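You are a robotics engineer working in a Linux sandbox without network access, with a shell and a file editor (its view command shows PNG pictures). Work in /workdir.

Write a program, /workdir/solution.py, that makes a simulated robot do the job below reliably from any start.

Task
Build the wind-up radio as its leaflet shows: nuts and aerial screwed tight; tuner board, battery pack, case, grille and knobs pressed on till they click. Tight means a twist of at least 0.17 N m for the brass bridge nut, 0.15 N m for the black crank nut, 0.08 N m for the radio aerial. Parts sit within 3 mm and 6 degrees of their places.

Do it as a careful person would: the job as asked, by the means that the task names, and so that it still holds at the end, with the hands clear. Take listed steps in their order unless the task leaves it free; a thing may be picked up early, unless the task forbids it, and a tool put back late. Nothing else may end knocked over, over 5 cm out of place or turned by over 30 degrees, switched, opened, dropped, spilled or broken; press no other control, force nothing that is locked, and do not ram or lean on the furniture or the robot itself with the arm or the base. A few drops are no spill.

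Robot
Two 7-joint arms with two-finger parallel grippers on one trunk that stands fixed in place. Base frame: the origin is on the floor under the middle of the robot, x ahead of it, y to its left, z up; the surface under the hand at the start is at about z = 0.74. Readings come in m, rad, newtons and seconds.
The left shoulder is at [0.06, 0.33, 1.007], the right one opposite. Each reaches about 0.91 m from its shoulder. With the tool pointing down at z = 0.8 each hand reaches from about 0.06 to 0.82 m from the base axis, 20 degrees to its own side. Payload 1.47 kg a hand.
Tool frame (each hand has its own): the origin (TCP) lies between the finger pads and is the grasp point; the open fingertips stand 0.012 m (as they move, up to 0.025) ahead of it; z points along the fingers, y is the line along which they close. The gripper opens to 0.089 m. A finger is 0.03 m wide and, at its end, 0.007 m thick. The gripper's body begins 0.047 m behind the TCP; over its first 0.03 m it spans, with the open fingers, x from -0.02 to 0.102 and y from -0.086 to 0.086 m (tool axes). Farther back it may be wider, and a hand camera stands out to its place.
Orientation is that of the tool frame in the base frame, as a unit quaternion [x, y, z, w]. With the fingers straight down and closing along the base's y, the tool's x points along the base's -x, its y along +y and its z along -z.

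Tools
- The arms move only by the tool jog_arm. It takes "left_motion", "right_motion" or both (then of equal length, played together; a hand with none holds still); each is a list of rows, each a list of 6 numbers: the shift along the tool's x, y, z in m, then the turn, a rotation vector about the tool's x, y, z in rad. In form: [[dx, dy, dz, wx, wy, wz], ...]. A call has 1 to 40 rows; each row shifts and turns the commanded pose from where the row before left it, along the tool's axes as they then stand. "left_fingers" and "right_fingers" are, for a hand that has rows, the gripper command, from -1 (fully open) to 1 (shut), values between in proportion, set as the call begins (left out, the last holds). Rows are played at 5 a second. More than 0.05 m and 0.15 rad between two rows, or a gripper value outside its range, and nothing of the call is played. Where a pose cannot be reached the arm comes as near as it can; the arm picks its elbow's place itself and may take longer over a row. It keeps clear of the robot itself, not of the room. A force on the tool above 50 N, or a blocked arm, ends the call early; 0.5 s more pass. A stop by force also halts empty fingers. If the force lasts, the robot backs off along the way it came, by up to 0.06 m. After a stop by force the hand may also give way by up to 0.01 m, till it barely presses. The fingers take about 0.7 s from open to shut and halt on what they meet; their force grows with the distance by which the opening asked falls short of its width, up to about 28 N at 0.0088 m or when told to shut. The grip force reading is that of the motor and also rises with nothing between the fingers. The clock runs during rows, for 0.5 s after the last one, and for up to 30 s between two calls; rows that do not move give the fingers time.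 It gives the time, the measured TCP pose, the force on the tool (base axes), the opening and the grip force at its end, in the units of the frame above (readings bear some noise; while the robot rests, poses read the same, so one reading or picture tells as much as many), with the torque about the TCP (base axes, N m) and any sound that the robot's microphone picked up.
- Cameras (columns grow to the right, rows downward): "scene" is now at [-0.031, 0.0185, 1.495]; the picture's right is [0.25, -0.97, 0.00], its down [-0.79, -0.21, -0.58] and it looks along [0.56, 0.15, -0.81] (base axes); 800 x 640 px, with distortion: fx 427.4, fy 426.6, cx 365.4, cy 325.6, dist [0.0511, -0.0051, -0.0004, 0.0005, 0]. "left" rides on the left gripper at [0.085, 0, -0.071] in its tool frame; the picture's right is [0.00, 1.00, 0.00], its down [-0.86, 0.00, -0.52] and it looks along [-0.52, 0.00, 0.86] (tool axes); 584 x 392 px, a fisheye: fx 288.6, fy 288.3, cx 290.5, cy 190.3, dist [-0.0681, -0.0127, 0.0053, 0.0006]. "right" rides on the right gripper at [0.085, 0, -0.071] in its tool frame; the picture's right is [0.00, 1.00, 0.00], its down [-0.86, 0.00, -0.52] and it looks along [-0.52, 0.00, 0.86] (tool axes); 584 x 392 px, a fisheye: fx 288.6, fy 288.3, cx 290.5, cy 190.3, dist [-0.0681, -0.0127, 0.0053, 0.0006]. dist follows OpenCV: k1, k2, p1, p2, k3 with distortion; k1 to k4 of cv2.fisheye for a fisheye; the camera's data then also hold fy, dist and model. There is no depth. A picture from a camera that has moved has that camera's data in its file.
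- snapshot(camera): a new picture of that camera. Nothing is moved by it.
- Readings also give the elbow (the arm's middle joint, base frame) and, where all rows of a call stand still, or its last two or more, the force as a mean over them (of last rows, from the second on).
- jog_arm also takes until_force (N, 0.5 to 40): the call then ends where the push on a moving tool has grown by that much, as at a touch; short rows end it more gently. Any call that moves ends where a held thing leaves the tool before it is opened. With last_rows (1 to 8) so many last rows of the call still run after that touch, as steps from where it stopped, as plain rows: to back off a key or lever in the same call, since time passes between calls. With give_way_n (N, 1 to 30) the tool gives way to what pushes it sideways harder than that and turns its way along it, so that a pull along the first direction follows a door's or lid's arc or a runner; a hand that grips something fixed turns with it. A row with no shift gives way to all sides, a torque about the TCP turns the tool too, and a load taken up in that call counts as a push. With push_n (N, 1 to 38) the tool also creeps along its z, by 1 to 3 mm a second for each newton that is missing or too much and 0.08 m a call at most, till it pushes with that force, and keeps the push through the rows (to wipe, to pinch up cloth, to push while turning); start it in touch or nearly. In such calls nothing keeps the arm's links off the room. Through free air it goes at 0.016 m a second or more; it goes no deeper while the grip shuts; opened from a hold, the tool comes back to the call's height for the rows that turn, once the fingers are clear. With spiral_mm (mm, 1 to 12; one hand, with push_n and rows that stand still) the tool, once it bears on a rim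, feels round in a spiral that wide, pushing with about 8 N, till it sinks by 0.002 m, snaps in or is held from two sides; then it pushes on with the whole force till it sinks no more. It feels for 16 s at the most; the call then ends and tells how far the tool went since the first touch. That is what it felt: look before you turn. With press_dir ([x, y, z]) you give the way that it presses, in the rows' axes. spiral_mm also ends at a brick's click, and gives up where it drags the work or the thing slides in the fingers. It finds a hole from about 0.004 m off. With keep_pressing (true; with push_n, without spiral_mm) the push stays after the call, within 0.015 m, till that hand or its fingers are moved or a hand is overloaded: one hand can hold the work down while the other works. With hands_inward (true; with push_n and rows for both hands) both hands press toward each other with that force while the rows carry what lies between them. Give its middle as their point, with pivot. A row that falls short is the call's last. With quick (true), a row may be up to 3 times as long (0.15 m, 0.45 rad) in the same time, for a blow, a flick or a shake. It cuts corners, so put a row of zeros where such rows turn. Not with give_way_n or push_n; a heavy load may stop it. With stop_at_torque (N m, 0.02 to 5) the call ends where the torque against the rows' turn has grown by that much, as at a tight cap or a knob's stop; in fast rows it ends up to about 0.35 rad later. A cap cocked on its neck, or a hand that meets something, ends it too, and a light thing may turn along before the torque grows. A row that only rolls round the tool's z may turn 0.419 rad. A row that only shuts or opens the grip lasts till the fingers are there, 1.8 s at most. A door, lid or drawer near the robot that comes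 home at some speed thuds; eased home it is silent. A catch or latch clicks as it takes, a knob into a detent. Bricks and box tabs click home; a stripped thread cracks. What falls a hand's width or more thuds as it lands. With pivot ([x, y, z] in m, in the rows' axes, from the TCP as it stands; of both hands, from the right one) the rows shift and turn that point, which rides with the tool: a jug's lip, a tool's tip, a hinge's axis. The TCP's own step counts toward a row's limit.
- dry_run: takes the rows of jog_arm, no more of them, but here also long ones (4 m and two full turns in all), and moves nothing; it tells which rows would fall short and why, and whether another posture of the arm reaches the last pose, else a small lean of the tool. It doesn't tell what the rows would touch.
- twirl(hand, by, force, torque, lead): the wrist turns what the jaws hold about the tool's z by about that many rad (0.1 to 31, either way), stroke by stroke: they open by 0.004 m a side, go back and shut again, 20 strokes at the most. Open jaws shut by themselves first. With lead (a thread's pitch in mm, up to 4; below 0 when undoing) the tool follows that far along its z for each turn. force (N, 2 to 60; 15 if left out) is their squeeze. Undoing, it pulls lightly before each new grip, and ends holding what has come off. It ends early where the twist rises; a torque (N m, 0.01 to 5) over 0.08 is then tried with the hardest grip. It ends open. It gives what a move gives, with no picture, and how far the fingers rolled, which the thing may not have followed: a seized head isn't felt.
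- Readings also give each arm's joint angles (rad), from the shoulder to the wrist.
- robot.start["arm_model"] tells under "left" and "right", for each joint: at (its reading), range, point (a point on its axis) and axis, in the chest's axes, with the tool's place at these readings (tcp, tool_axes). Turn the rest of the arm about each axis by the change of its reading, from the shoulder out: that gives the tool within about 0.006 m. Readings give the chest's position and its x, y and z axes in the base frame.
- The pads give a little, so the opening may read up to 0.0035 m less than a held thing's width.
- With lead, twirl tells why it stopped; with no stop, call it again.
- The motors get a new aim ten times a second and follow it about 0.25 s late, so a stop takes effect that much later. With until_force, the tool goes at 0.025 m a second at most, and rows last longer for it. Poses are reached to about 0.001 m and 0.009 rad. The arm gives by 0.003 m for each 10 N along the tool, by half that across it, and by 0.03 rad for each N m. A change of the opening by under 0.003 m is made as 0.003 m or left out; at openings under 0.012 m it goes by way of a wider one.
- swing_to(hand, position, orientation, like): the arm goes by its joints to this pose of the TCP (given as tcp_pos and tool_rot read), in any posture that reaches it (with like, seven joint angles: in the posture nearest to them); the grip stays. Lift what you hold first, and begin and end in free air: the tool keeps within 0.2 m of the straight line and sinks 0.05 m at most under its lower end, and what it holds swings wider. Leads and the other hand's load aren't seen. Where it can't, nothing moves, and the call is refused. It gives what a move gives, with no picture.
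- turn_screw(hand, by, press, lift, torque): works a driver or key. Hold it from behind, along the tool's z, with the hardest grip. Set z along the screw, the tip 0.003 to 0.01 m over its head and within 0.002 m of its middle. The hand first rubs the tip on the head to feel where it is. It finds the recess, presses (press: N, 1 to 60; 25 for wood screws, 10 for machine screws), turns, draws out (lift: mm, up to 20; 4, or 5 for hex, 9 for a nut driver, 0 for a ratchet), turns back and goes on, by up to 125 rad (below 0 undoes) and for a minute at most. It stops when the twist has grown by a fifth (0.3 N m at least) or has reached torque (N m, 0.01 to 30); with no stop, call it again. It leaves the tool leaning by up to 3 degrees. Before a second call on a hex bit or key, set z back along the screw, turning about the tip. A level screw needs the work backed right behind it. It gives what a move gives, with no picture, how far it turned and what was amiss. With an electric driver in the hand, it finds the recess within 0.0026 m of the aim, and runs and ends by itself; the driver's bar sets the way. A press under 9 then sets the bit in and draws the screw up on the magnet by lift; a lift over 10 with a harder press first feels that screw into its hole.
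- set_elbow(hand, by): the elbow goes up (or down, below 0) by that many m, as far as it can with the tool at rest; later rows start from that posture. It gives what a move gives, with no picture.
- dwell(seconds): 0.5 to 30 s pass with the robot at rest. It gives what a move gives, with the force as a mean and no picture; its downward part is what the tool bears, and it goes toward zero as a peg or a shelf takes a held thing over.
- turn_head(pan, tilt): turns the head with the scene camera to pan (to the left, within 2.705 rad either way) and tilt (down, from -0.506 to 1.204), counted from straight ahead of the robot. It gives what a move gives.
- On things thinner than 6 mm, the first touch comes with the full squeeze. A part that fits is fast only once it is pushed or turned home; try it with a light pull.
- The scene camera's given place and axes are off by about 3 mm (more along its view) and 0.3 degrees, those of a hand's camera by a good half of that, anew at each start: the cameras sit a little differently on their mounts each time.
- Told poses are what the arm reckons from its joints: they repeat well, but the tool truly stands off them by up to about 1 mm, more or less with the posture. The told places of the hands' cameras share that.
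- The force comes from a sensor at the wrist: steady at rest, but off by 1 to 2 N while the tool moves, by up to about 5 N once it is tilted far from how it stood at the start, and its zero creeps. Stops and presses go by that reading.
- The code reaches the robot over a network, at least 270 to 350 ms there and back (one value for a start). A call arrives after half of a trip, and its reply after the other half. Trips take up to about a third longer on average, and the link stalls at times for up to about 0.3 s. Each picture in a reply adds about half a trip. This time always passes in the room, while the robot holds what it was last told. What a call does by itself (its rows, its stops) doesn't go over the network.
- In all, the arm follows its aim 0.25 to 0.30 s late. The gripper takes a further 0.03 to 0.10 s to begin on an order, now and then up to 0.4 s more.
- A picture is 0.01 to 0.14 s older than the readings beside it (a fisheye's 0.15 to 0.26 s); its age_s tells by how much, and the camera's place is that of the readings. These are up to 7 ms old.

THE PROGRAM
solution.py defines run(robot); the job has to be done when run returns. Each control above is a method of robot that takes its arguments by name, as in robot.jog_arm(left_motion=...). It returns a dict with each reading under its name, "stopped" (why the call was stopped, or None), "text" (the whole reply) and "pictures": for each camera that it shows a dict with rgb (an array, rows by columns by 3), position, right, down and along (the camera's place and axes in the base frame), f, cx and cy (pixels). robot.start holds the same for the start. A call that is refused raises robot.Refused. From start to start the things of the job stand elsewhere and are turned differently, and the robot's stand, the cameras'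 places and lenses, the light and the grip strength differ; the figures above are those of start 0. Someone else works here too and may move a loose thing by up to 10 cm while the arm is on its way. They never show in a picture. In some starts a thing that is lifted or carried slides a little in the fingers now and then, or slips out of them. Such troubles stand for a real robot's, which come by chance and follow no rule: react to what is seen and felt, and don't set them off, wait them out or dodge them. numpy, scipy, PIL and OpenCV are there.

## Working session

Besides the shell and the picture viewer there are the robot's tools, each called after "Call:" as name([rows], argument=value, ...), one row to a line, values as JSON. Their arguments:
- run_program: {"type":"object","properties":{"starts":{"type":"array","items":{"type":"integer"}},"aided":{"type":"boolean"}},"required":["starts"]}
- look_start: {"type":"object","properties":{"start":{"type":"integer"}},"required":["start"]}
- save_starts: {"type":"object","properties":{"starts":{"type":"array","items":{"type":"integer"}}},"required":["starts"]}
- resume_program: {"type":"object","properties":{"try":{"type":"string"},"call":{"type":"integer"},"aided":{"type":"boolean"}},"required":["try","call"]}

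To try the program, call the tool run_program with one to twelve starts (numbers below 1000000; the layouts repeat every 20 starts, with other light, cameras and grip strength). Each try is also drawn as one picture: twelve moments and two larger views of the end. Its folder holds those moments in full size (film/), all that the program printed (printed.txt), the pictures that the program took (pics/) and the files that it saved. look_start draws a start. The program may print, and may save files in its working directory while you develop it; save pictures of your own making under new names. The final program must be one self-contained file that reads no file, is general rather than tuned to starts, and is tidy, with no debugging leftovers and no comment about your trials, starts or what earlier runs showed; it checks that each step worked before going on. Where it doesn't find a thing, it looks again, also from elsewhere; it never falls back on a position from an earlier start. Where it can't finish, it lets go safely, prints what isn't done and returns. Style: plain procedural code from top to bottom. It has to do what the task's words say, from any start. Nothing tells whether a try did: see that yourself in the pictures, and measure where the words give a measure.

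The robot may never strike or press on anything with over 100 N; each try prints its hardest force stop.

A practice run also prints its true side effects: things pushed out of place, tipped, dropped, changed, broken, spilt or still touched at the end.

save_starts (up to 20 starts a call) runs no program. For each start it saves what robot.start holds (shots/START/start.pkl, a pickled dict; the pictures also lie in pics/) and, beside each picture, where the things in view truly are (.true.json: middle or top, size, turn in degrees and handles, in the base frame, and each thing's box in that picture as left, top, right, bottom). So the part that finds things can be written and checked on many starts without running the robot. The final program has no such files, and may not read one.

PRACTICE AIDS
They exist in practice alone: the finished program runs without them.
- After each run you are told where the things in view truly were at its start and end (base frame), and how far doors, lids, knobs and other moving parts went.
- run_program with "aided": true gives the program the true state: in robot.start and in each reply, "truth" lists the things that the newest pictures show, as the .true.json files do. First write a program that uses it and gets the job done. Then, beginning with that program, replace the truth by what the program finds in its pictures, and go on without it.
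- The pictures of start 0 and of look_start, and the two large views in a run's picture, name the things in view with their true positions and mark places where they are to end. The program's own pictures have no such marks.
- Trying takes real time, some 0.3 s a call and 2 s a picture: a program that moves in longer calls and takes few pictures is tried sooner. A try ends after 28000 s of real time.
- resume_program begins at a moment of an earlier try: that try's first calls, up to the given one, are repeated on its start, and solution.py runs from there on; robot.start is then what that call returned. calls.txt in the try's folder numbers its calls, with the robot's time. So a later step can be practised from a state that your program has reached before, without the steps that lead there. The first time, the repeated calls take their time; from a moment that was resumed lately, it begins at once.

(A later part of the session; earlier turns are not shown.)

```bash
cd /workdir/w; cat src/h_work.py
```

```text
# ---------------------------------------------------------------------------------------------------- handling

CLOSE_REACHES = (10, 7, 5, 3, 2, 2)


def aligned(kind, pose, like):
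    """The pose, which for a round thing is spun to be as near as can be to the other one."""
    turn = (inverse(pose) @ like)[:2, :2]
    return pose @ frame(axes=rot([0, 0, np.arctan2(turn[1, 0] - turn[0, 1], np.trace(turn)) * (kind in ROUND)]))


def still_there(job, thing, views, spread):
    """Fits a thing to new pictures, and tells whether they show it."""
    others = [other for other in job.things if other is not thing]
    for view in views:
        study(view, job.table, others)
    screens = screens_near(thing.kind, thing.pose, others)
    thing.pose, thing.share = fit(SHAPES[thing.kind], thing.pose, views, np.array(spread), screens, reaches=CLOSE_REACHES)
    thing.colour = colour(thing, views)
    return thing.share > 0.45 or credible(thing, -0.5)


def feel(job, hand, start, goal, force=4.0, slow=0.006):
    """Moves straight to the goal, the last bit slowly, unless it meets something. Tells how far short it ended."""
    way, before = (goal - start)[:3, 3], tool(job, hand)
    near = shifted(goal, -unit(way) * min(slow, length(way)))
    follow(job, hand, start, straight(start, near, 0.02) + straight(near, goal, 2 * MM), until_force=force)
    return length(way) - (tool(job, hand) - before)[:3, 3] @ unit(way)


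def stand_off(thing, goal):
    """How far the tool has to back off from this pose for its fingertips to be clear of the thing."""
    hull = carry(inverse(goal) @ thing.pose, SKINS[thing.kind])
    return max(0.037 - hull[np.abs(hull[:, 0]) < 0.025, 2].min(initial=0.02), 0.018)


def withdraw(job, thing):
    """Opens the fingers and draws them back from the thing."""
    here = tool(job, thing.hand)
    set_fingers(job, thing.hand, thing.width + 2 * GAP)
    move(job, thing.hand, backed(here, stand_off(thing, here)), 0.015)


def pinch(job, thing):
    """Shuts the fingers, and makes sure that they hold the thing."""
    set_fingers(job, thing.hand, 0)
    if abs(opening(job, thing.hand) - thing.width + 1.5 * MM) > 3.5 * MM:
        withdraw(job, thing)
        thing.sure = False
        raise Trouble(f"the fingers didn't close on the {thing.kind} as they should")


def take(job, thing, hand, number, pose):
    """Takes a thing up, after a last look at it from just before the fingers."""
    grip, thing.hand, thing.width = grips(thing.kind).poses[number], hand, grips(thing.kind).widths[number]
    back = stand_off(thing, pose @ grip)
    set_fingers(job, hand, thing.width + 2 * GAP)
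    travel(job, hand, backed(pose @ grip, back))
    view = photograph(job, hand)
    thing.sure = still_there(job, thing, [view], [4 * MM, 4 * MM, 0.4 * MM, 0.005, 0.005, 0.08])
    goal = aligned(thing.kind, thing.pose, pose) @ grip
    if not thing.sure or length((goal - pose @ grip)[:3, 3]) > 5 * MM:
        thing.sure = False
        raise Trouble(f"the {thing.kind} isn't where it was")
    follow(job, hand, view.tool, [backed(goal, back - 6 * MM)])
    if feel(job, hand, backed(goal, back - 6 * MM), goal, 5.0) > 2.5 * MM:
        withdraw(job, thing)
        thing.sure = False
        raise Trouble(f"the fingers met something on their way to the {thing.kind}")
    error = inverse(tool(job, hand)) @ goal
    pinch(job, thing)
    thing.in_hand = thing.gripped = frame(error[:3, 3] * [1, 0, 1], rot(rotvec(error) * [0, 1, 0])) @ inverse(grip)
    thing.pose, job.held = goal @ inverse(grip), thing
    move(job, hand, raised(tool(job, hand), 0.025), 0.009)


def slides(view):
    """The ways in which a thing may slide and swivel between the fingers, in the tool's frame."""
    pads = np.array([0, 0, tip_reach(view.width) - 8 * MM])
    return np.array([shifted(turned(np.eye(4), [0, swivel, 0], pads), np.array([aside, 0, sink]) * MM)
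                     for aside, sink, swivel in itertools.product(range(-9, 10, 3), range(-6, 13, 3), np.arange(-3, 4) * 0.12)])


def strayed(thing, poses):
    """How unlikely it is that the held thing has come to sit at these poses in the hand."""
    shifts = length(placed(poses, MIDDLES[thing.kind][None])[:, 0] - middle(thing.kind, thing.gripped))
    return shifts / 0.02 + length(Rotation.from_matrix(poses[:, :3, :3] @ thing.gripped[:3, :3].T).as_rotvec()) / 0.5


def sight_load(job, view):
    """Notes how the held thing sits in the fingers, where it may have slid, and that it hides part of the view."""
    thing = job.held
    kind, start = thing.kind, view.tool @ thing.gripped
    study(view, job.table, [other for other in job.things if other is not thing])
    rays = evidence([view], middle(kind, start), RADII[kind] + 0.015, 2500)
    guesses = slides(view) @ thing.gripped
    gain, area = merits(kind, view.tool @ guesses, rays)
    slid = view.tool @ guesses[(gain - 0.3 * area * strayed(thing, guesses)).argmax()]
    roll = 0.003 if kind in ROUND else 0.01
    firm, slack = [MM, 0.5 * MM, 0.5 * MM, 0.003, 0.012, roll], [2 * MM, 0.5 * MM, 3 * MM, 0.003, 0.08, roll]
    poses, shares = map(np.array, zip(*(
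        fit(SHAPES[kind], guess, [view], np.array(spread), axes=view.tool[:3, :3], reaches=CLOSE_REACHES)
        for guess, spread in ((start, firm), (start, slack), (slid, slack)))))
    gain, area = merits(kind, poses, rays)
    thing.scores = gain / (area.mean() + 1e-9) + 5 * shares - strayed(thing, inverse(view.tool) @ poses)
    best = (thing.scores - [0, 0.4, 0.5]).argmax()
    thing.in_hand, thing.share = inverse(view.tool) @ poses[best], shares[best]
    if best:
        thing.gripped = thing.in_hand
    view.screens.append((SHAPES[kind], poses[best]))


def lay_down(job, pose):
    """Puts the held thing down in this pose."""
    thing = job.held
    travel(job, thing.hand, raised(pose, 0.025) @ inverse(thing.in_hand))
    view = photograph(job, thing.hand)
    sight_load(job, view)
    over = raised(pose, 0.02) @ inverse(thing.in_hand)
    follow(job, thing.hand, view.tool, straight(view.tool, over, 0.015))
    feel(job, thing.hand, over, raised(over, -0.023), 3.0, 0.01)
    thing.pose, thing.sure, job.held = tool(job, thing.hand) @ thing.in_hand, False, None
    withdraw(job, thing)
    thing.pose = min(settled(thing.kind, thing.pose, [bottom(thing.kind, pose)]),
                     key=lambda rest: length(rotvec(rest @ inverse(thing.pose))))
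    thing.sure = tilt(pose) < 0.2 and thing.kind in SLANTS


# ---------------------------------------------------------------------------------------------------- the radio


def assembly(job):
    """The solids of the chassis and of all that sits on it, in its frame."""
    offsets = [(thing.kind, raised(thing.step.place, thing.height)[[0, 1, 2, 2], 3]) for thing in job.things if thing.step]
    return np.concatenate([SHAPES["chassis"], *(SHAPES[kind] + np.float32([0, *offset, 0, 0, 0]) for kind, offset in offsets)])


def place_radio(job, pose):
    job.chassis.pose = frame([*pose[:2, 3], TABLE], rot([0, 0, np.arctan2(pose[1, 0], pose[0, 0])]))
    for thing in job.things:
        if thing.step:
            thing.pose = job.chassis.pose @ raised(thing.step.place, thing.height)


def sight_radio(job, view):
    """Where the radio stands as this picture has it. The case in the hand hides it."""
    if job.held and job.held.kind == "case":
        return job.chassis.pose
    spread = np.array([3 * MM, 3 * MM, 0.5 * MM, 0.003, 0.003, 0.02])
    pose, job.chassis.share = max((fit(assembly(job), job.chassis.pose, [view], spread, reaches=reaches)
                                   for reaches in (CLOSE_REACHES, (24, 16, *CLOSE_REACHES))), key=lambda found: found[1])
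    if job.chassis.share < 0.28:
        job.chassis.sure = False
        raise Trouble("the radio isn't where it was")
    place_radio(job, pose)
    return pose


def find_radio(job):
    """Finds the radio anew."""
    kind = "case" if any(thing.kind == "case" and thing.step for thing in job.things) else "chassis"
    others = [thing for thing in job.things if thing is not job.chassis and not thing.step]
    views = look_round(job, job.chassis.pose[:3, 3] + 0.04 * UP, 0.32, 3)
    for view in views:
        study(view, job.table, others)
    claims = offers(kind, views, length(GROUND - job.chassis.pose[:2, 3]) < 0.16, others, 2)
    pose, share = max((fit(assembly(job), start, views, FLAT, reaches=(12, 8, 6, 4, 3, 2))
                       for start in [job.chassis.pose, *(claim.pose for claim in claims)]), key=lambda found: found[1])
    if share < 0.28:
        raise Trouble("the radio wasn't found")
    place_radio(job, pose)
    job.chassis.sure = True


def best_tool(job, tools, hands, width, rise, without=None):
    """Of these poses of the tool, the number of that which one of these hands reaches best, and that hand."""
    ground = terrain(job, without)
    costs = np.array([crowding(job, frame([0, 0, MM]) @ tools, width, ground) + 0.5 * (hand != job.busy)
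                      + 0.15 * (3 - np.trace(tools[:, :3, :3] @ tool(job, hand)[:3, :3].T, axis1=1, axis2=2))
                      + sum(postures(job, hand, frame([0, 0, up]) @ tools, ground)[1] for up in (0, rise)) / 2 for hand in hands])
    if np.isinf(costs.min()):
        raise Trouble("no hand gets to the place on the radio")
    side, number = np.unravel_index(costs.argmin(), costs.shape)
    return number, hands[side]


def line_up(job, place, height):
    """Brings the held part, by sight, to this height over its place on the chassis."""
    thing = job.held
    for _ in range(4):
        view = photograph(job, thing.hand)
        sight_load(job, view)
        seat = frame((sight_radio(job, view) @ place)[:3, 3], job.chassis.pose[:3, :3] @ place[:3, :3])
        pose = view.tool @ thing.in_hand
        error = inverse(raised(seat, height)) @ pose
        if length(error[:2, 3]) < MM and length(rotvec(error)) < 0.02:
            break
        goal = raised(seat, height + np.clip(error[2, 3], 0, 2 * length(error[:2, 3]) - 4 * MM).clip(0)) @ inverse(thing.in_hand)
        follow(job, thing.hand, view.tool, straight(view.tool, goal, 0.015))
    else:
        view.tool = goal
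    follow(job, thing.hand, view.tool, straight(view.tool, raised(seat, height - 2 * MM) @ inverse(thing.in_hand), 0.012))


def height_over(job, place):
    """How high the held part is over its place on the chassis."""
    return (tool(job, job.held.hand) @ job.held.in_hand)[2, 3] - TABLE - place[2, 3]


def push(job, hand, force, **options):
    """Pushes straight down with this force. Tells whether something clicked."""
    act(job, "jog_arm", **{f"{hand}_motion": [[0] * 6] * 6}, push_n=force, press_dir=(-tool(job, hand)[2, :3]).tolist(), **options)
    return any(sound in job.reading["text"] for sound in ("snap", "click"))


def lower(job, step):
    """Lowers the held part onto its place: lightly, then firmly, then feeling round. Tells whether it got there."""
    hand, harder = job.held.hand, 0
    for _ in range(8):
        here, before = tool(job, hand), height_over(job, step.place)
        if harder == 0:
            feel(job, hand, here, raised(here, -2 * MM - before), slow=0.006)
        else:
            push(job, hand, 8, **({"spiral_mm": 3} if harder == 2 else {}))
            push(job, hand, 1)
        height = height_over(job, step.place)
        if height < step.slack:
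            return True
        harder = 0 if height < before - 1.5 * MM and (harder or height < step.entry - 3 * MM) else harder + 1
        if harder > 2:
            break
    return False


def put_in(job, step):
    """Sets the held part on its place."""
    thing = job.held
    for _ in range(3):
        tools = seats(job, step) @ inverse(thing.in_hand)
        number, hand = best_tool(job, tools, [thing.hand], thing.width, step.entry + 0.04)
        travel(job, hand, raised(tools[number], step.entry + 0.025))
        line_up(job, step.place @ spins(step.kind)[number], step.entry + 6 * MM)
        if lower(job, step):
            thing.step, thing.height, thing.fast = step, max(height_over(job, step.place), 0), False
            job.held = None
            return place_radio(job, job.chassis.pose)
        move(job, hand, raised(tool(job, hand), step.entry + 0.025 - height_over(job, step.place)), 0.008)
    job.chassis.sure = False
    raise Trouble(f"the {thing.kind} didn't go onto its place")


def come_to(job, thing, grip, width, short=0.0):
    """Brings a hand, by sight, to this pose in the frame of a part on the radio, or so much short of it."""
    flips = [frame(axes=rot([0, 0, turn])) for turn in (0, np.pi)]
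    ways = [raised(thing.step.place, thing.height) @ spin @ flip @ grip for spin in spins(thing.kind) for flip in flips]
    if thing.kind not in ROUND:
        ways = [raised(thing.step.place, thing.height) @ grip @ flip for flip in flips]
    number, hand = best_tool(job, job.chassis.pose @ np.array(ways), HANDS, width, 0.06, thing)
    thing.hand, thing.width, back = hand, width, stand_off(thing, job.chassis.pose @ ways[number])
    set_fingers(job, hand, width + 2 * GAP * (short == 0))
    travel(job, hand, backed(job.chassis.pose @ ways[number], back))
    view = photograph(job, hand)
    goal = frame((sight_radio(job, view) @ ways[number])[:3, 3], (job.chassis.pose @ ways[number])[:3, :3])
    follow(job, hand, view.tool, [backed(goal, back - 6 * MM)])
    if feel(job, hand, backed(goal, back - 6 * MM), backed(goal, short)) > 2.5 * MM + short:
        withdraw(job, thing)
        thing.sure = False
        raise Trouble(f"the fingers met something on their way to the {thing.kind}")


def inspect(job, thing):
    """Looks whether a part that was let go is on its place, and how high. If one picture leaves a doubt, it takes more."""
    views = [photograph(job, thing.hand)]
    seat = sight_radio(job, views[0]) @ thing.step.place
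    spread = [0.3 * MM, 0.3 * MM, 4 * MM, 0.005, 0.005, 0.05]
    for _ in range(2):
        thing.pose = raised(seat, thing.height)
        if still_there(job, thing, views, spread):
            error = inverse(seat) @ thing.pose
            thing.height, thing.sure = max(error[2, 3], 0), True
            if thing.height < thing.step.slack and (thing.kind in ROUND or abs(rotvec(error)[2]) < 0.08):
                return place_radio(job, job.chassis.pose)
        if len(views) == 1:
            views = look_round(job, middle(thing.kind, seat), 0.13 + RADII[thing.kind], 3)
    thing.step, thing.sure = None, False
    raise Trouble(f"the {thing.kind} doesn't sit on its place")


# ---------------------------------------------------------------------------------------------------- making fast

# Where the fingertips press on a part (mm), and the opening for that. On the tuner they stand on its two shafts.
TOPS = {"battery": (0, 0, 49.8, 0), "tuner": (0, 4, 61.3, 38.5), "case": (0, 16.5, 78, 0), "knob": (0, 0, 15.8, 0),
        "grille": (0, 0, 12.3, 0)}
TWISTS = {"brass nut": 0.17, "black nut": 0.15, "aerial": 0.08}
PITCH = 1.0
# Grips for turning, in the part's frame, and their widths. The aerial's rod is too thin for the full twist, so it
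# is finished by its collar, with the hand leaning past the rod and the tool's origin on the aerial's axis.
TWIRLING = {"brass nut": (frame([0, 0, 0.031], pointing(0)), 0.024), "black nut": (frame([0, 0, 0.032], pointing(0)), 0.0246),
            "aerial": (frame([0, 0, 0.074], pointing(0)), 0.0056)}
COLLAR = (frame([0, 0, 0.042], pointing(0, -0.61)), 0.0154)
STROKE = 0.5


def press_home(job, thing, forces):
    """Pushes with growing force till a click is heard, and eases off. Tells whether one was."""
    clicked = any(push(job, thing.hand, force) for force in forces)
    push(job, thing.hand, 1)
    return clicked


def press(job, thing, in_fingers):
    """Presses a part home: as it is held, and if no click is heard, with the fingertips and the full force."""
    if in_fingers:
        thing.fast = press_home(job, thing, (12, 22, 31))
        withdraw(job, thing)
        thing.height = 0.0
        inspect(job, thing)
    if not thing.fast or thing.height > 3 * MM:
        x, y, z, width = np.array(TOPS[thing.kind]) * MM
        come_to(job, thing, frame([x, y, z + tip_reach(width)], pointing(np.pi / 2)), width, 3 * MM)
        clicked = press_home(job, thing, (5, 22, 36))
        standing = tool(job, thing.hand)[2, 3] - tip_reach(width) - TABLE - thing.step.place[2, 3] - z
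        move(job, thing.hand, raised(tool(job, thing.hand), 0.02), 0.01)
        set_fingers(job, thing.hand, 0.05)
        inspect(job, thing)
        thing.fast = standing < (3 if clicked else 2) * MM


def tighten(job, thing):
    """Turns the part between the open fingers till the wrist feels well over the twist that is asked for."""
    hand, wanted = thing.hand, TWISTS[thing.kind]
    for _ in range(8):
        here = tool(job, hand)
        move(job, hand, turned(here, STROKE * UP, here[:3, 3]))
        pinch(job, thing)
        here, before = tool(job, hand), job.reading[f"{hand}_ft_torque"][2]
        follow(job, hand, here, between(here, turned(here, -STROKE * UP, here[:3, 3]), 25), stop_at_torque=1.4 * wanted)
        twist = job.reading[f"{hand}_ft_torque"][2] - before
        stopped = job.reading["stopped"]
        set_fingers(job, hand, thing.width + 2 * GAP)
        if stopped or twist > 1.15 * wanted:
            return True
    return False


def screw(job, thing, in_fingers):
    """Runs a part down its thread and tightens it."""
    error = inverse(thing.pose) @ tool(job, thing.hand)
    if not in_fingers or error[2, 2] > -0.999 or length(error[:2, 3]) > 2.5 * MM:
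        if in_fingers:
            withdraw(job, thing)
            inspect(job, thing)
        come_to(job, thing, *TWIRLING[thing.kind])
    for _ in range(5):
        act(job, "twirl", hand=thing.hand, by=25, lead=PITCH, torque=1.2 * TWISTS[thing.kind], force=60 if thing.kind == "aerial" else 15)
        if job.reading["stopped"]:
            break
    thing.height = 0.0
    place_radio(job, job.chassis.pose)
    if thing.kind == "aerial":
        withdraw(job, thing)
        come_to(job, thing, *COLLAR)
    tight = tighten(job, thing)
    withdraw(job, thing)
    inspect(job, thing)
    thing.fast = tight and thing.height < 2.5 * MM
```

```bash
cd /workdir/w; cat src/e_arm.py src/i_run.py
```

```text
# ---------------------------------------------------------------------------------------------------- the arms

HANDS = ("left", "right")
SHOULDERS = {"left": np.array([0.06, 0.33, 1.007]), "right": np.array([0.06, -0.33, 1.007])}
MIRRORED = {"left": np.array([-1, 1, -1, 1, -1, 1, -1]), "right": np.ones(7)}
JOINT_LIMITS = np.array([[-2.95, -1.9, -2.95, 0.1, -2.95, -1.55, -2.95], [2.95, 1.95, 2.95, 3.0, 2.95, 3.0, 2.95]])
UPPER_ARM, FOREARM, WRIST = (0.293, 0.0525), (0.3425, 0.0775), (0.2469, 0.076)
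ARM_RADIUS = 0.07
OPEN = 0.0888
GAP = 5 * MM


class Trouble(Exception):
    """Something didn't go as planned, so that the program has to look and plan afresh."""


def pointing(yaw, lean=0.0):
    """The tool's axes with its camera on the side of yaw, and the fingers leaning from straight down toward it."""
    return rot([0, 0, yaw]) @ rot([0, -lean, 0]) @ np.diag([1.0, -1.0, -1.0])


def dot(first, second):
    return np.einsum("...i,...i->...", first, second)


def postures(job, hand, tools, ground, rolls=59):
    """The easiest joint angles for each pose of the tool, and their strain (inf where the arm can't get there).

    For each angle of the last joint the others follow in closed form."""
    roll = np.linspace(-2.9, 2.9, rolls)
    x, y, z, place = (tools[:, None, :3, i] for i in range(4))
    crank = np.sin(roll)[:, None] * y - np.cos(roll)[:, None] * x
    hinge = np.cross(z, crank)
    reach = place + WRIST[1] * crank - WRIST[0] * z - SHOULDERS[hand]
    span, way = length(reach), unit(reach)
    upper, lower = np.hypot(*UPPER_ARM), np.hypot(*FOREARM)
    bend = np.arccos(np.clip((span ** 2 - upper ** 2 - lower ** 2) / (2 * upper * lower), -1, 1))
    rise = np.arctan2(lower * np.sin(bend), upper + lower * np.cos(bend))
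    first = rise + np.arctan2(*UPPER_ARM[::-1])
    second = bend - rise + np.arctan2(*FOREARM[::-1])
    across = hinge - dot(way, hinge)[..., None] * way
    swivel = -dot(way, hinge) / (np.tan(second) * length(across) + 1e-12)
    below = np.cross(way, unit(across))
    below *= np.where(below[..., 2:] > 0, -1, 1) * np.sqrt(1 - np.clip(swivel, -1, 1) ** 2)[..., None]
    inward = np.clip(swivel, -1, 1)[..., None] * unit(across) + below
    pivot = np.cross(way, inward)
    upper_axis = np.cos(first)[..., None] * way - np.sin(first)[..., None] * inward
    lower_axis = np.cos(second)[..., None] * way + np.sin(second)[..., None] * inward
    twist = np.arctan2(pivot[..., 2], -np.cross(pivot, upper_axis)[..., 2])
    side = np.where(np.abs(twist) > np.pi / 2, -1, 1)
    joints = np.stack([np.arctan2(side * upper_axis[..., 1], side * upper_axis[..., 0]),
                       side * np.arccos(np.clip(upper_axis[..., 2], -1, 1)), np.arctan(np.tan(twist)), first + second,
                       np.arctan2(-dot(hinge, np.cross(pivot, lower_axis)), dot(hinge, pivot)),
                       np.arctan2(-dot(crank, lower_axis), dot(z, lower_axis)), roll + 0 * span], -1)
    elbow = SHOULDERS[hand] + upper * (np.cos(rise)[..., None] * way - np.sin(rise)[..., None] * inward)
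    wrist = SHOULDERS[hand] + reach
    apart = np.minimum(length((wrist - SHOULDERS[hand] * [1, -1, 1])[..., :2]) - 0.2, length(wrist[..., :2] + [0.05, 0]) - 0.15)
    possible = ((np.abs(swivel) < 1) & (span < upper + lower - 0.012) & (arm_room(job, elbow, wrist, ground) > 0) & (apart > 0)
                & ((joints > JOINT_LIMITS[0]) & (joints < JOINT_LIMITS[1])).all(-1))
    strain = np.where(possible, 2 * pivot[..., 2] ** 2 + 0.15 * joints[..., 4] ** 2 + (np.maximum(span - 0.595, 0) / 0.025) ** 2
                      + 6 * np.maximum(np.abs(roll) - 2.4, 0) ** 2 + (np.maximum(0.26 - span, 0) / 0.04) ** 2
                      + 2 * np.clip(-joints[..., 5], 0, 0.5), np.inf)
    return joints[np.arange(len(tools)), strain.argmin(1)] * MIRRORED[hand], strain.min(1)


def limb(job, hand, joints):
    """The tool's pose, the elbow and the wrist at these joint angles."""
    model = job.arm_model[hand]
    moved, points = frame(job.reading["chest position"]), []
    for point, axis, change in zip(np.array(model["point"]), unit(np.array(model["axis"])), joints - model["at"]):
        points.append(carry(moved, point))
        moved = moved @ turned(np.eye(4), axis * change, point)
    return moved @ frame(model["tcp"], np.transpose(model["tool_axes"])), points[3], points[5]


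def terrain(job, without=None):
    """The heights of all that stands about, widened by 2, 7 and 16 mm for the hand and by its radius for the arm."""
    top = heights([thing for thing in job.things if thing is not without and thing is not job.held])
    return [widened(top, margin * MM) for margin in (2, 7, 16)] + [cv2.dilate(top, np.ones((51, 51)))]


def above(field, points):
    return points[..., 2] - field[cells(points)]


def arm_room(job, elbow, wrist, ground):
    """How far the arm stays from the wall beside the table, and from what stands on the table."""
    return np.minimum.reduce([elbow[..., 1] - job.wall, wrist[..., 1] - job.wall, above(ground[3], wrist),
                              above(ground[3], (elbow + 2 * wrist) / 3), above(ground[3], elbow)]) - ARM_RADIUS


def lattice(solids, step):
    """Points all over the faces of these blocks."""
    points = []
    for _, x, y, z0, z1, a, b, _ in solids:
        low, high = np.array([x - a, y - b, z0]), np.array([x + a, y + b, z1])
        grid = np.stack(np.meshgrid(*(np.linspace(0, 1, int(size / step) + 2) for size in high - low)), -1).reshape(-1, 3)
        points.append(low + grid[(grid % 1 == 0).any(1)] * (high - low))
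    return np.concatenate(points)


@functools.cache
def hand_points(width, gap=GAP):
    """Points on the fingers, from where they hold this width to where they have let it go, and on the rest of the hand."""
    half, tip, gap = width / MM / 2, tip_reach(width) / MM, gap / MM
    tips = [solid for side in (-1, 1) for solid in (
        block("black", 29.4, 7.8 + gap, tip - 38, tip, y=side * (half + 3.9 + gap / 2)),
        block("black", 20, 0, tip - 38, tip - 13, y=side * (half + gap + 12.5)))]
    rest = [block("black", 24, 2 * (half + gap + 20), -47, tip - 40, y=0), block("black", 24, 2 * half + 2 * gap + 100, -80, tip - 55),
            block("white", 42, 106, -110, -47), block("white", 78, 104, -170, -110), block("white", 90, 90, -250, -170),
            block("black", 20, 28, -125, -75, x=-48), block("black", 36, 46, -110, -57, x=84),
            block("black", 46, 40, -170, -90, x=43)]
    rest = lattice(rest, 14 * MM)
    return lattice(tips, 6.5 * MM), rest[(np.abs(rest[:, 1]) > width / 2) | (rest[:, 2] < -46 * MM)]


def skin(solids):
    """Points on the solids' edges, and all over their flat faces."""
    return np.concatenate([edges(solids, 10 * MM)[0], *(lattice([solid], 20 * MM) for solid in solids if solid[0])])


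SKINS = {kind: skin(solids) for kind, solids in SHAPES.items()}


def placed(poses, points):
    return points @ poses[:, :3, :3].transpose(0, 2, 1) + poses[:, None, :3, 3]


def crowding(job, tools, width, ground):
    """For each pose of the tool, how near the hand comes to other things: 0 if not at all, inf if it would touch."""
    tips, rest = (placed(tools, points) for points in hand_points(width))
    touching = (above(ground[0], tips).min(1) < 0.9 * MM) | (above(ground[1], rest).min(1) < 4 * MM)
    return np.where(touching | (rest[..., 1].min(1) < job.wall + 0.015), np.inf,
                    0.8 * (above(ground[1], tips).min(1) < 0) + 0.3 * (above(ground[2], tips).min(1) < 0)
                    + 0.6 * (above(ground[2], rest).min(1) < 9 * MM))


def act(job, control, **arguments):
    """Works one of the robot's controls and notes the readings."""
    job.reading.update(getattr(job.robot, control)(**arguments))
    for sound in re.findall(r"\b(snap|click|pop)\b", job.reading["text"]):
        job.clicked = sound != "pop"
    if job.held and opening(job, job.held.hand) < job.held.width / 2:
        thing, job.held = job.held, None
        pose = tool(job, thing.hand) @ thing.in_hand
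        thing.pose, thing.sure = raised(pose, TABLE - bottom(thing.kind, pose)), False
        raise Trouble(f"the {thing.kind} slipped out of the fingers")


def tool(job, hand):
    return frame(job.reading[f"{hand}_tcp_pos"], Rotation.from_quat(job.reading[f"{hand}_tool_rot"]).as_matrix())


def opening(job, hand):
    return job.reading[f"{hand}_grip_width"]


def straight(start, end, step=0.04, yaw=0.0, turn=0.13):
    """Poses on the straight way from start to end, without the start, at most a step and a turn apart. Of the whole
    turn, yaw is made about the vertical."""
    way, rest = (end - start)[:3, 3], rotvec(rot(-yaw * UP) @ end[:3, :3] @ start[:3, :3].T)
    count = int(max(length(way) / step, length(rest + yaw * UP) / turn)) + 1
    return [frame(start[:3, 3] + share * way, rot(share * yaw * UP) @ rot(share * rest) @ start[:3, :3])
            for share in np.arange(1, count + 1) / count]


def rows(start, poses):
    steps = [inverse(before) @ after for before, after in zip([start, *poses], poses)]
    return np.array([[*step[:3, 3], *rotvec(step)] for step in steps]).tolist()


def follow(job, hand, start, poses, width=None, **options):
    """Moves the hand, which stands at start, through the poses; width sets the fingers as it begins."""
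    if width is not None:
        options[f"{hand}_fingers"] = float(np.clip(1 - 2 * width / OPEN, -1, 1))
    for first in range(0, len(poses), 40):
        act(job, "jog_arm", **{f"{hand}_motion": rows(start, poses)[first:first + 40]}, **options)
        if job.reading["stopped"]:
            return False
    return True


def move(job, hand, goal, step=0.04, **options):
    """Moves the hand straight to the pose. Tells whether nothing stopped it."""
    return follow(job, hand, tool(job, hand), straight(tool(job, hand), goal, step), **options)


def set_fingers(job, hand, width):
    follow(job, hand, np.eye(4), [np.eye(4)], width)


def arrived(job, hand, goal):
    error = inverse(goal) @ tool(job, hand)
    return length(error[:3, 3]) < 6 * MM and length(rotvec(error)) < 0.05


def outline(job, hand, tools):
    """Points on the hand and its load at these poses of the tool."""
    points = [*hand_points(round(opening(job, hand), 2), 0.0)]
    if job.held and job.held.hand == hand:
        points.append(carry(job.held.in_hand, SKINS[job.held.kind]))
    return placed(np.array(tools), np.concatenate(points))


def headroom(job, hand, tools, ground):
    """How far the hand and its load stay above everything at these poses of the tool (0 if they come near the wall)."""
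    points = outline(job, hand, tools)
    return above(ground[2], points).min() * (points[..., 1].min() > job.wall + 0.012)


def glide(job, hand, goal, ground):
    """Takes the hand up, straight across as low as is clear, and down to the goal. Tells whether the arm can."""
    here = tool(job, hand)
    turn = (goal @ inverse(here))[:2, :2]
    shortest = np.arctan2(turn[1, 0] - turn[0, 1], np.trace(turn))
    for yaw in (shortest, shortest - np.copysign(2 * np.pi, shortest)):
        for height in min(here[2, 3], goal[2, 3]) + np.arange(0, 0.3, 0.015):
            start, end = (raised(pose, max(height - pose[2, 3], 0)) for pose in (here, goal))
            way = [start, *straight(start, end, yaw=yaw)]
            if headroom(job, hand, way, ground) > 0.012:
                break
        else:
            continue
        if np.isfinite(postures(job, hand, np.array(way), ground)[1]).all() and max(pose[2, 2] for pose in way) < -0.3:
            way = straight(here, start) + way[1:] + straight(end, goal)
            trial = rows(here, way[:-1][::len(way) // 39 + 1] + way[-1:])
            if "short" not in job.robot.dry_run(**{f"{hand}_motion": trial})["text"]:
                follow(job, hand, here, way)
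                return arrived(job, hand, goal)
    return False


def perch(job, hand, pose, extra):
    """The pose raised till the hand may sink in a swing and still pass over the parts, and drawn in to be in reach."""
    tallest = max([carry(thing.pose, HULLS[thing.kind])[:, 2].max() for thing in job.things if thing.kind != "leaflet"] + [TABLE])
    rise = max(tallest + 0.06 - outline(job, hand, [pose])[..., 2].min(), 0) + extra
    inward = (SHOULDERS[hand] - pose[:3, 3]) * [1, 1, 0]
    return shifted(pose, rise * UP + unit(inward) * np.clip(length(inward) - 0.62, 0, rise / 2))


def legs(tools):
    """The numbers of the poses at which a swing through these poses is broken, so that each leg is nearly straight."""
    places, ends = tools[:, :3, 3], [0]
    for last in range(2, len(places)):
        leg = places[ends[-1]:last + 1]
        stray = length(leg[:, None] - np.linspace(leg[0], leg[-1], 20)).min(1).max()
        if stray > 0.16 or leg[:, 2].min() < leg[[0, -1], 2].min() - 0.035:
            ends.append(last - 1)
    return ends[1:] + [len(places) - 1]


def swing(job, hand, goal, ground):
    """Takes the hand up till the way is clear, by its joints over the goal, and down to it."""
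    here, joints = tool(job, hand), np.array(job.reading[f"{hand}_joint angles"])
    least = min(arm_room(job, *limb(job, hand, joints)[1:], ground), 0) - 5 * MM
    for extra in np.arange(0, 0.25, 0.04):
        start, end = (perch(job, hand, pose, extra * (pose[2, 3] < 1.1)) for pose in (here, goal))
        (standing, lifted, last), strain = postures(job, hand, np.array([here, start, end]), ground, 233)
        first = joints + (lifted - standing) * (np.isfinite(strain[:2]).all() and np.abs(lifted - standing).max() < 1)
        way = np.linspace(first, last, 21)
        tools, elbows, wrists = map(np.array, zip(*(limb(job, hand, angles) for angles in way)))
        if np.isfinite(strain[2]) and headroom(job, hand, tools, ground) > 0.04 and arm_room(job, elbows, wrists, ground).min() > least:
            break
    else:
        return False
    if not arrived(job, hand, start):
        halfway = raised(here, (start - here)[2, 3] / 2)
        follow(job, hand, here, straight(here, halfway) + straight(halfway, start))
    tools[-1] = end
    try:
        for number in legs(tools):
            act(job, "swing_to", hand=hand, position=tools[number, :3, 3].tolist(),
                orientation=Rotation.from_matrix(tools[number, :3, :3]).as_quat().tolist(), like=way[number].tolist())
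            if job.reading["stopped"]:
                return False
    except job.robot.Refused:
        return False
    return arrived(job, hand, goal) or arrived(job, hand, end) and glide(job, hand, goal, ground)


PARKED = {"left": frame([0.2, 0.6, 1.12], pointing(1.1)), "right": frame([0.33, -0.31, 1.38], pointing(0, 0.9))}
READY = {"left": frame([0.45, 0.3, TABLE], pointing(0)), "right": frame([0.45, -0.18, TABLE], pointing(0))}


def park(job, hand):
    if not arrived(job, hand, PARKED[hand]):
        travel(job, hand, PARKED[hand], make_way=False)


def travel(job, hand, goal, make_way=True):
    """Takes the hand through free air to the goal, once the other one is out of the way. A load is kept low."""
    if make_way:
        park(job, HANDS[hand == "left"])
        job.busy = hand
    ground = terrain(job)
    near = length((goal - tool(job, hand))[:3, 3]) < 0.12 and length(rotvec(goal @ inverse(tool(job, hand)))) < 0.6
    ways = (glide, swing) if near or job.held else (swing, glide)
    if any(way(job, hand, goal, ground) for way in ways):
        return
    for stop in (perch(job, hand, READY[hand], 0 if job.held else 0.12), goal):
        if not any(way(job, hand, stop, ground) for way in ways):
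            raise Trouble("the hand found no way")


# ---------------------------------------------------------------------------------------------------- the job


def new_job(robot):
    return SimpleNamespace(robot=robot, reading=dict(robot.start), arm_model=robot.start["arm_model"], things=[], held=None,
                           chassis=None, wall=-0.45, offsets={hand: np.zeros(3) for hand in HANDS}, busy="left",
                           random=np.random.default_rng(0))


def seated(job, step):
    return next((thing for thing in job.things if thing.step is step), None)


def is_done(job, step):
    return bool(seated(job, step) and seated(job, step).fast)


def tidy_up(job):
    """After trouble: lays a load back where it was taken, and finds the radio again if it may have moved."""
    if job.held:
        lay_down(job, job.held.pose)
    if not job.chassis.sure:
        find_radio(job)


def fetch(job, step, failures):
    """Takes a part for this step, laying it down afresh till it is held as it goes in."""
    for _ in range(4):
        thing = find(job, step.kind)
        hand, number, pose, laying = plan(job, thing, step, failures)
        failures.append((hand, pose @ grips(step.kind).poses[number]))
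        take(job, thing, hand, number, pose)
        if laying is None:
            return thing
        lay_down(job, laying)
        failures.pop()
    raise Trouble(f"the {step.kind} still lies badly")


def work_on(job, step, failures):
    """Takes a step of the leaflet from wherever it stands to its end."""
    thing = seated(job, step)
    in_fingers = thing is None
    if in_fingers:
        thing = fetch(job, step, failures)
        put_in(job, step)
    else:
        come_near(job, thing)
        inspect(job, thing)
    if step.finish == "press":
        press(job, thing, in_fingers)
    elif step.finish == "screw":
        screw(job, thing, in_fingers)
    else:
        if in_fingers:
            withdraw(job, thing)
            inspect(job, thing)
        thing.fast = True


def come_near(job, thing):
    look_round(job, middle(thing.kind, thing.pose), 0.13 + RADII[thing.kind], 1)
    thing.hand = job.busy


def carry_out(job, step):
    """Tries a step till it is done. Tells whether it is."""
    failures = []
    for _ in range(10):
        try:
            tidy_up(job)
            work_on(job, step, failures)
        except (Trouble, job.robot.Refused) as trouble:
            print(f"{step.kind}: {trouble}")
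        if is_done(job, step):
            return True
    return False


def take_stock(job):
    """Finds the things on the table. Tells whether the chassis is among them."""
    for attempt in range(3):
        try:
            views = survey(job, attempt)
            find_furnishings(job, views)
            find_parts(job, views)
            return True
        except (Trouble, job.robot.Refused) as trouble:
            print(trouble)
    return False


def leave(job):
    """Puts down what is still held, and takes the hands away from the table."""
    for _ in range(3):
        try:
            if job.held:
                lay_down(job, job.held.pose)
            for hand in sorted(HANDS, key=lambda hand: hand != job.busy):
                park(job, hand)
            return
        except (Trouble, job.robot.Refused) as trouble:
            print(trouble)


def run(robot):
    job = new_job(robot)
    if take_stock(job):
        for step in STEPS:
            if not carry_out(job, step):
                break
    leave(job)
    undone = [step.kind for step in STEPS if not is_done(job, step)]
    print("Not done: " + ", ".join(undone) if undone else "The radio is built.")
```

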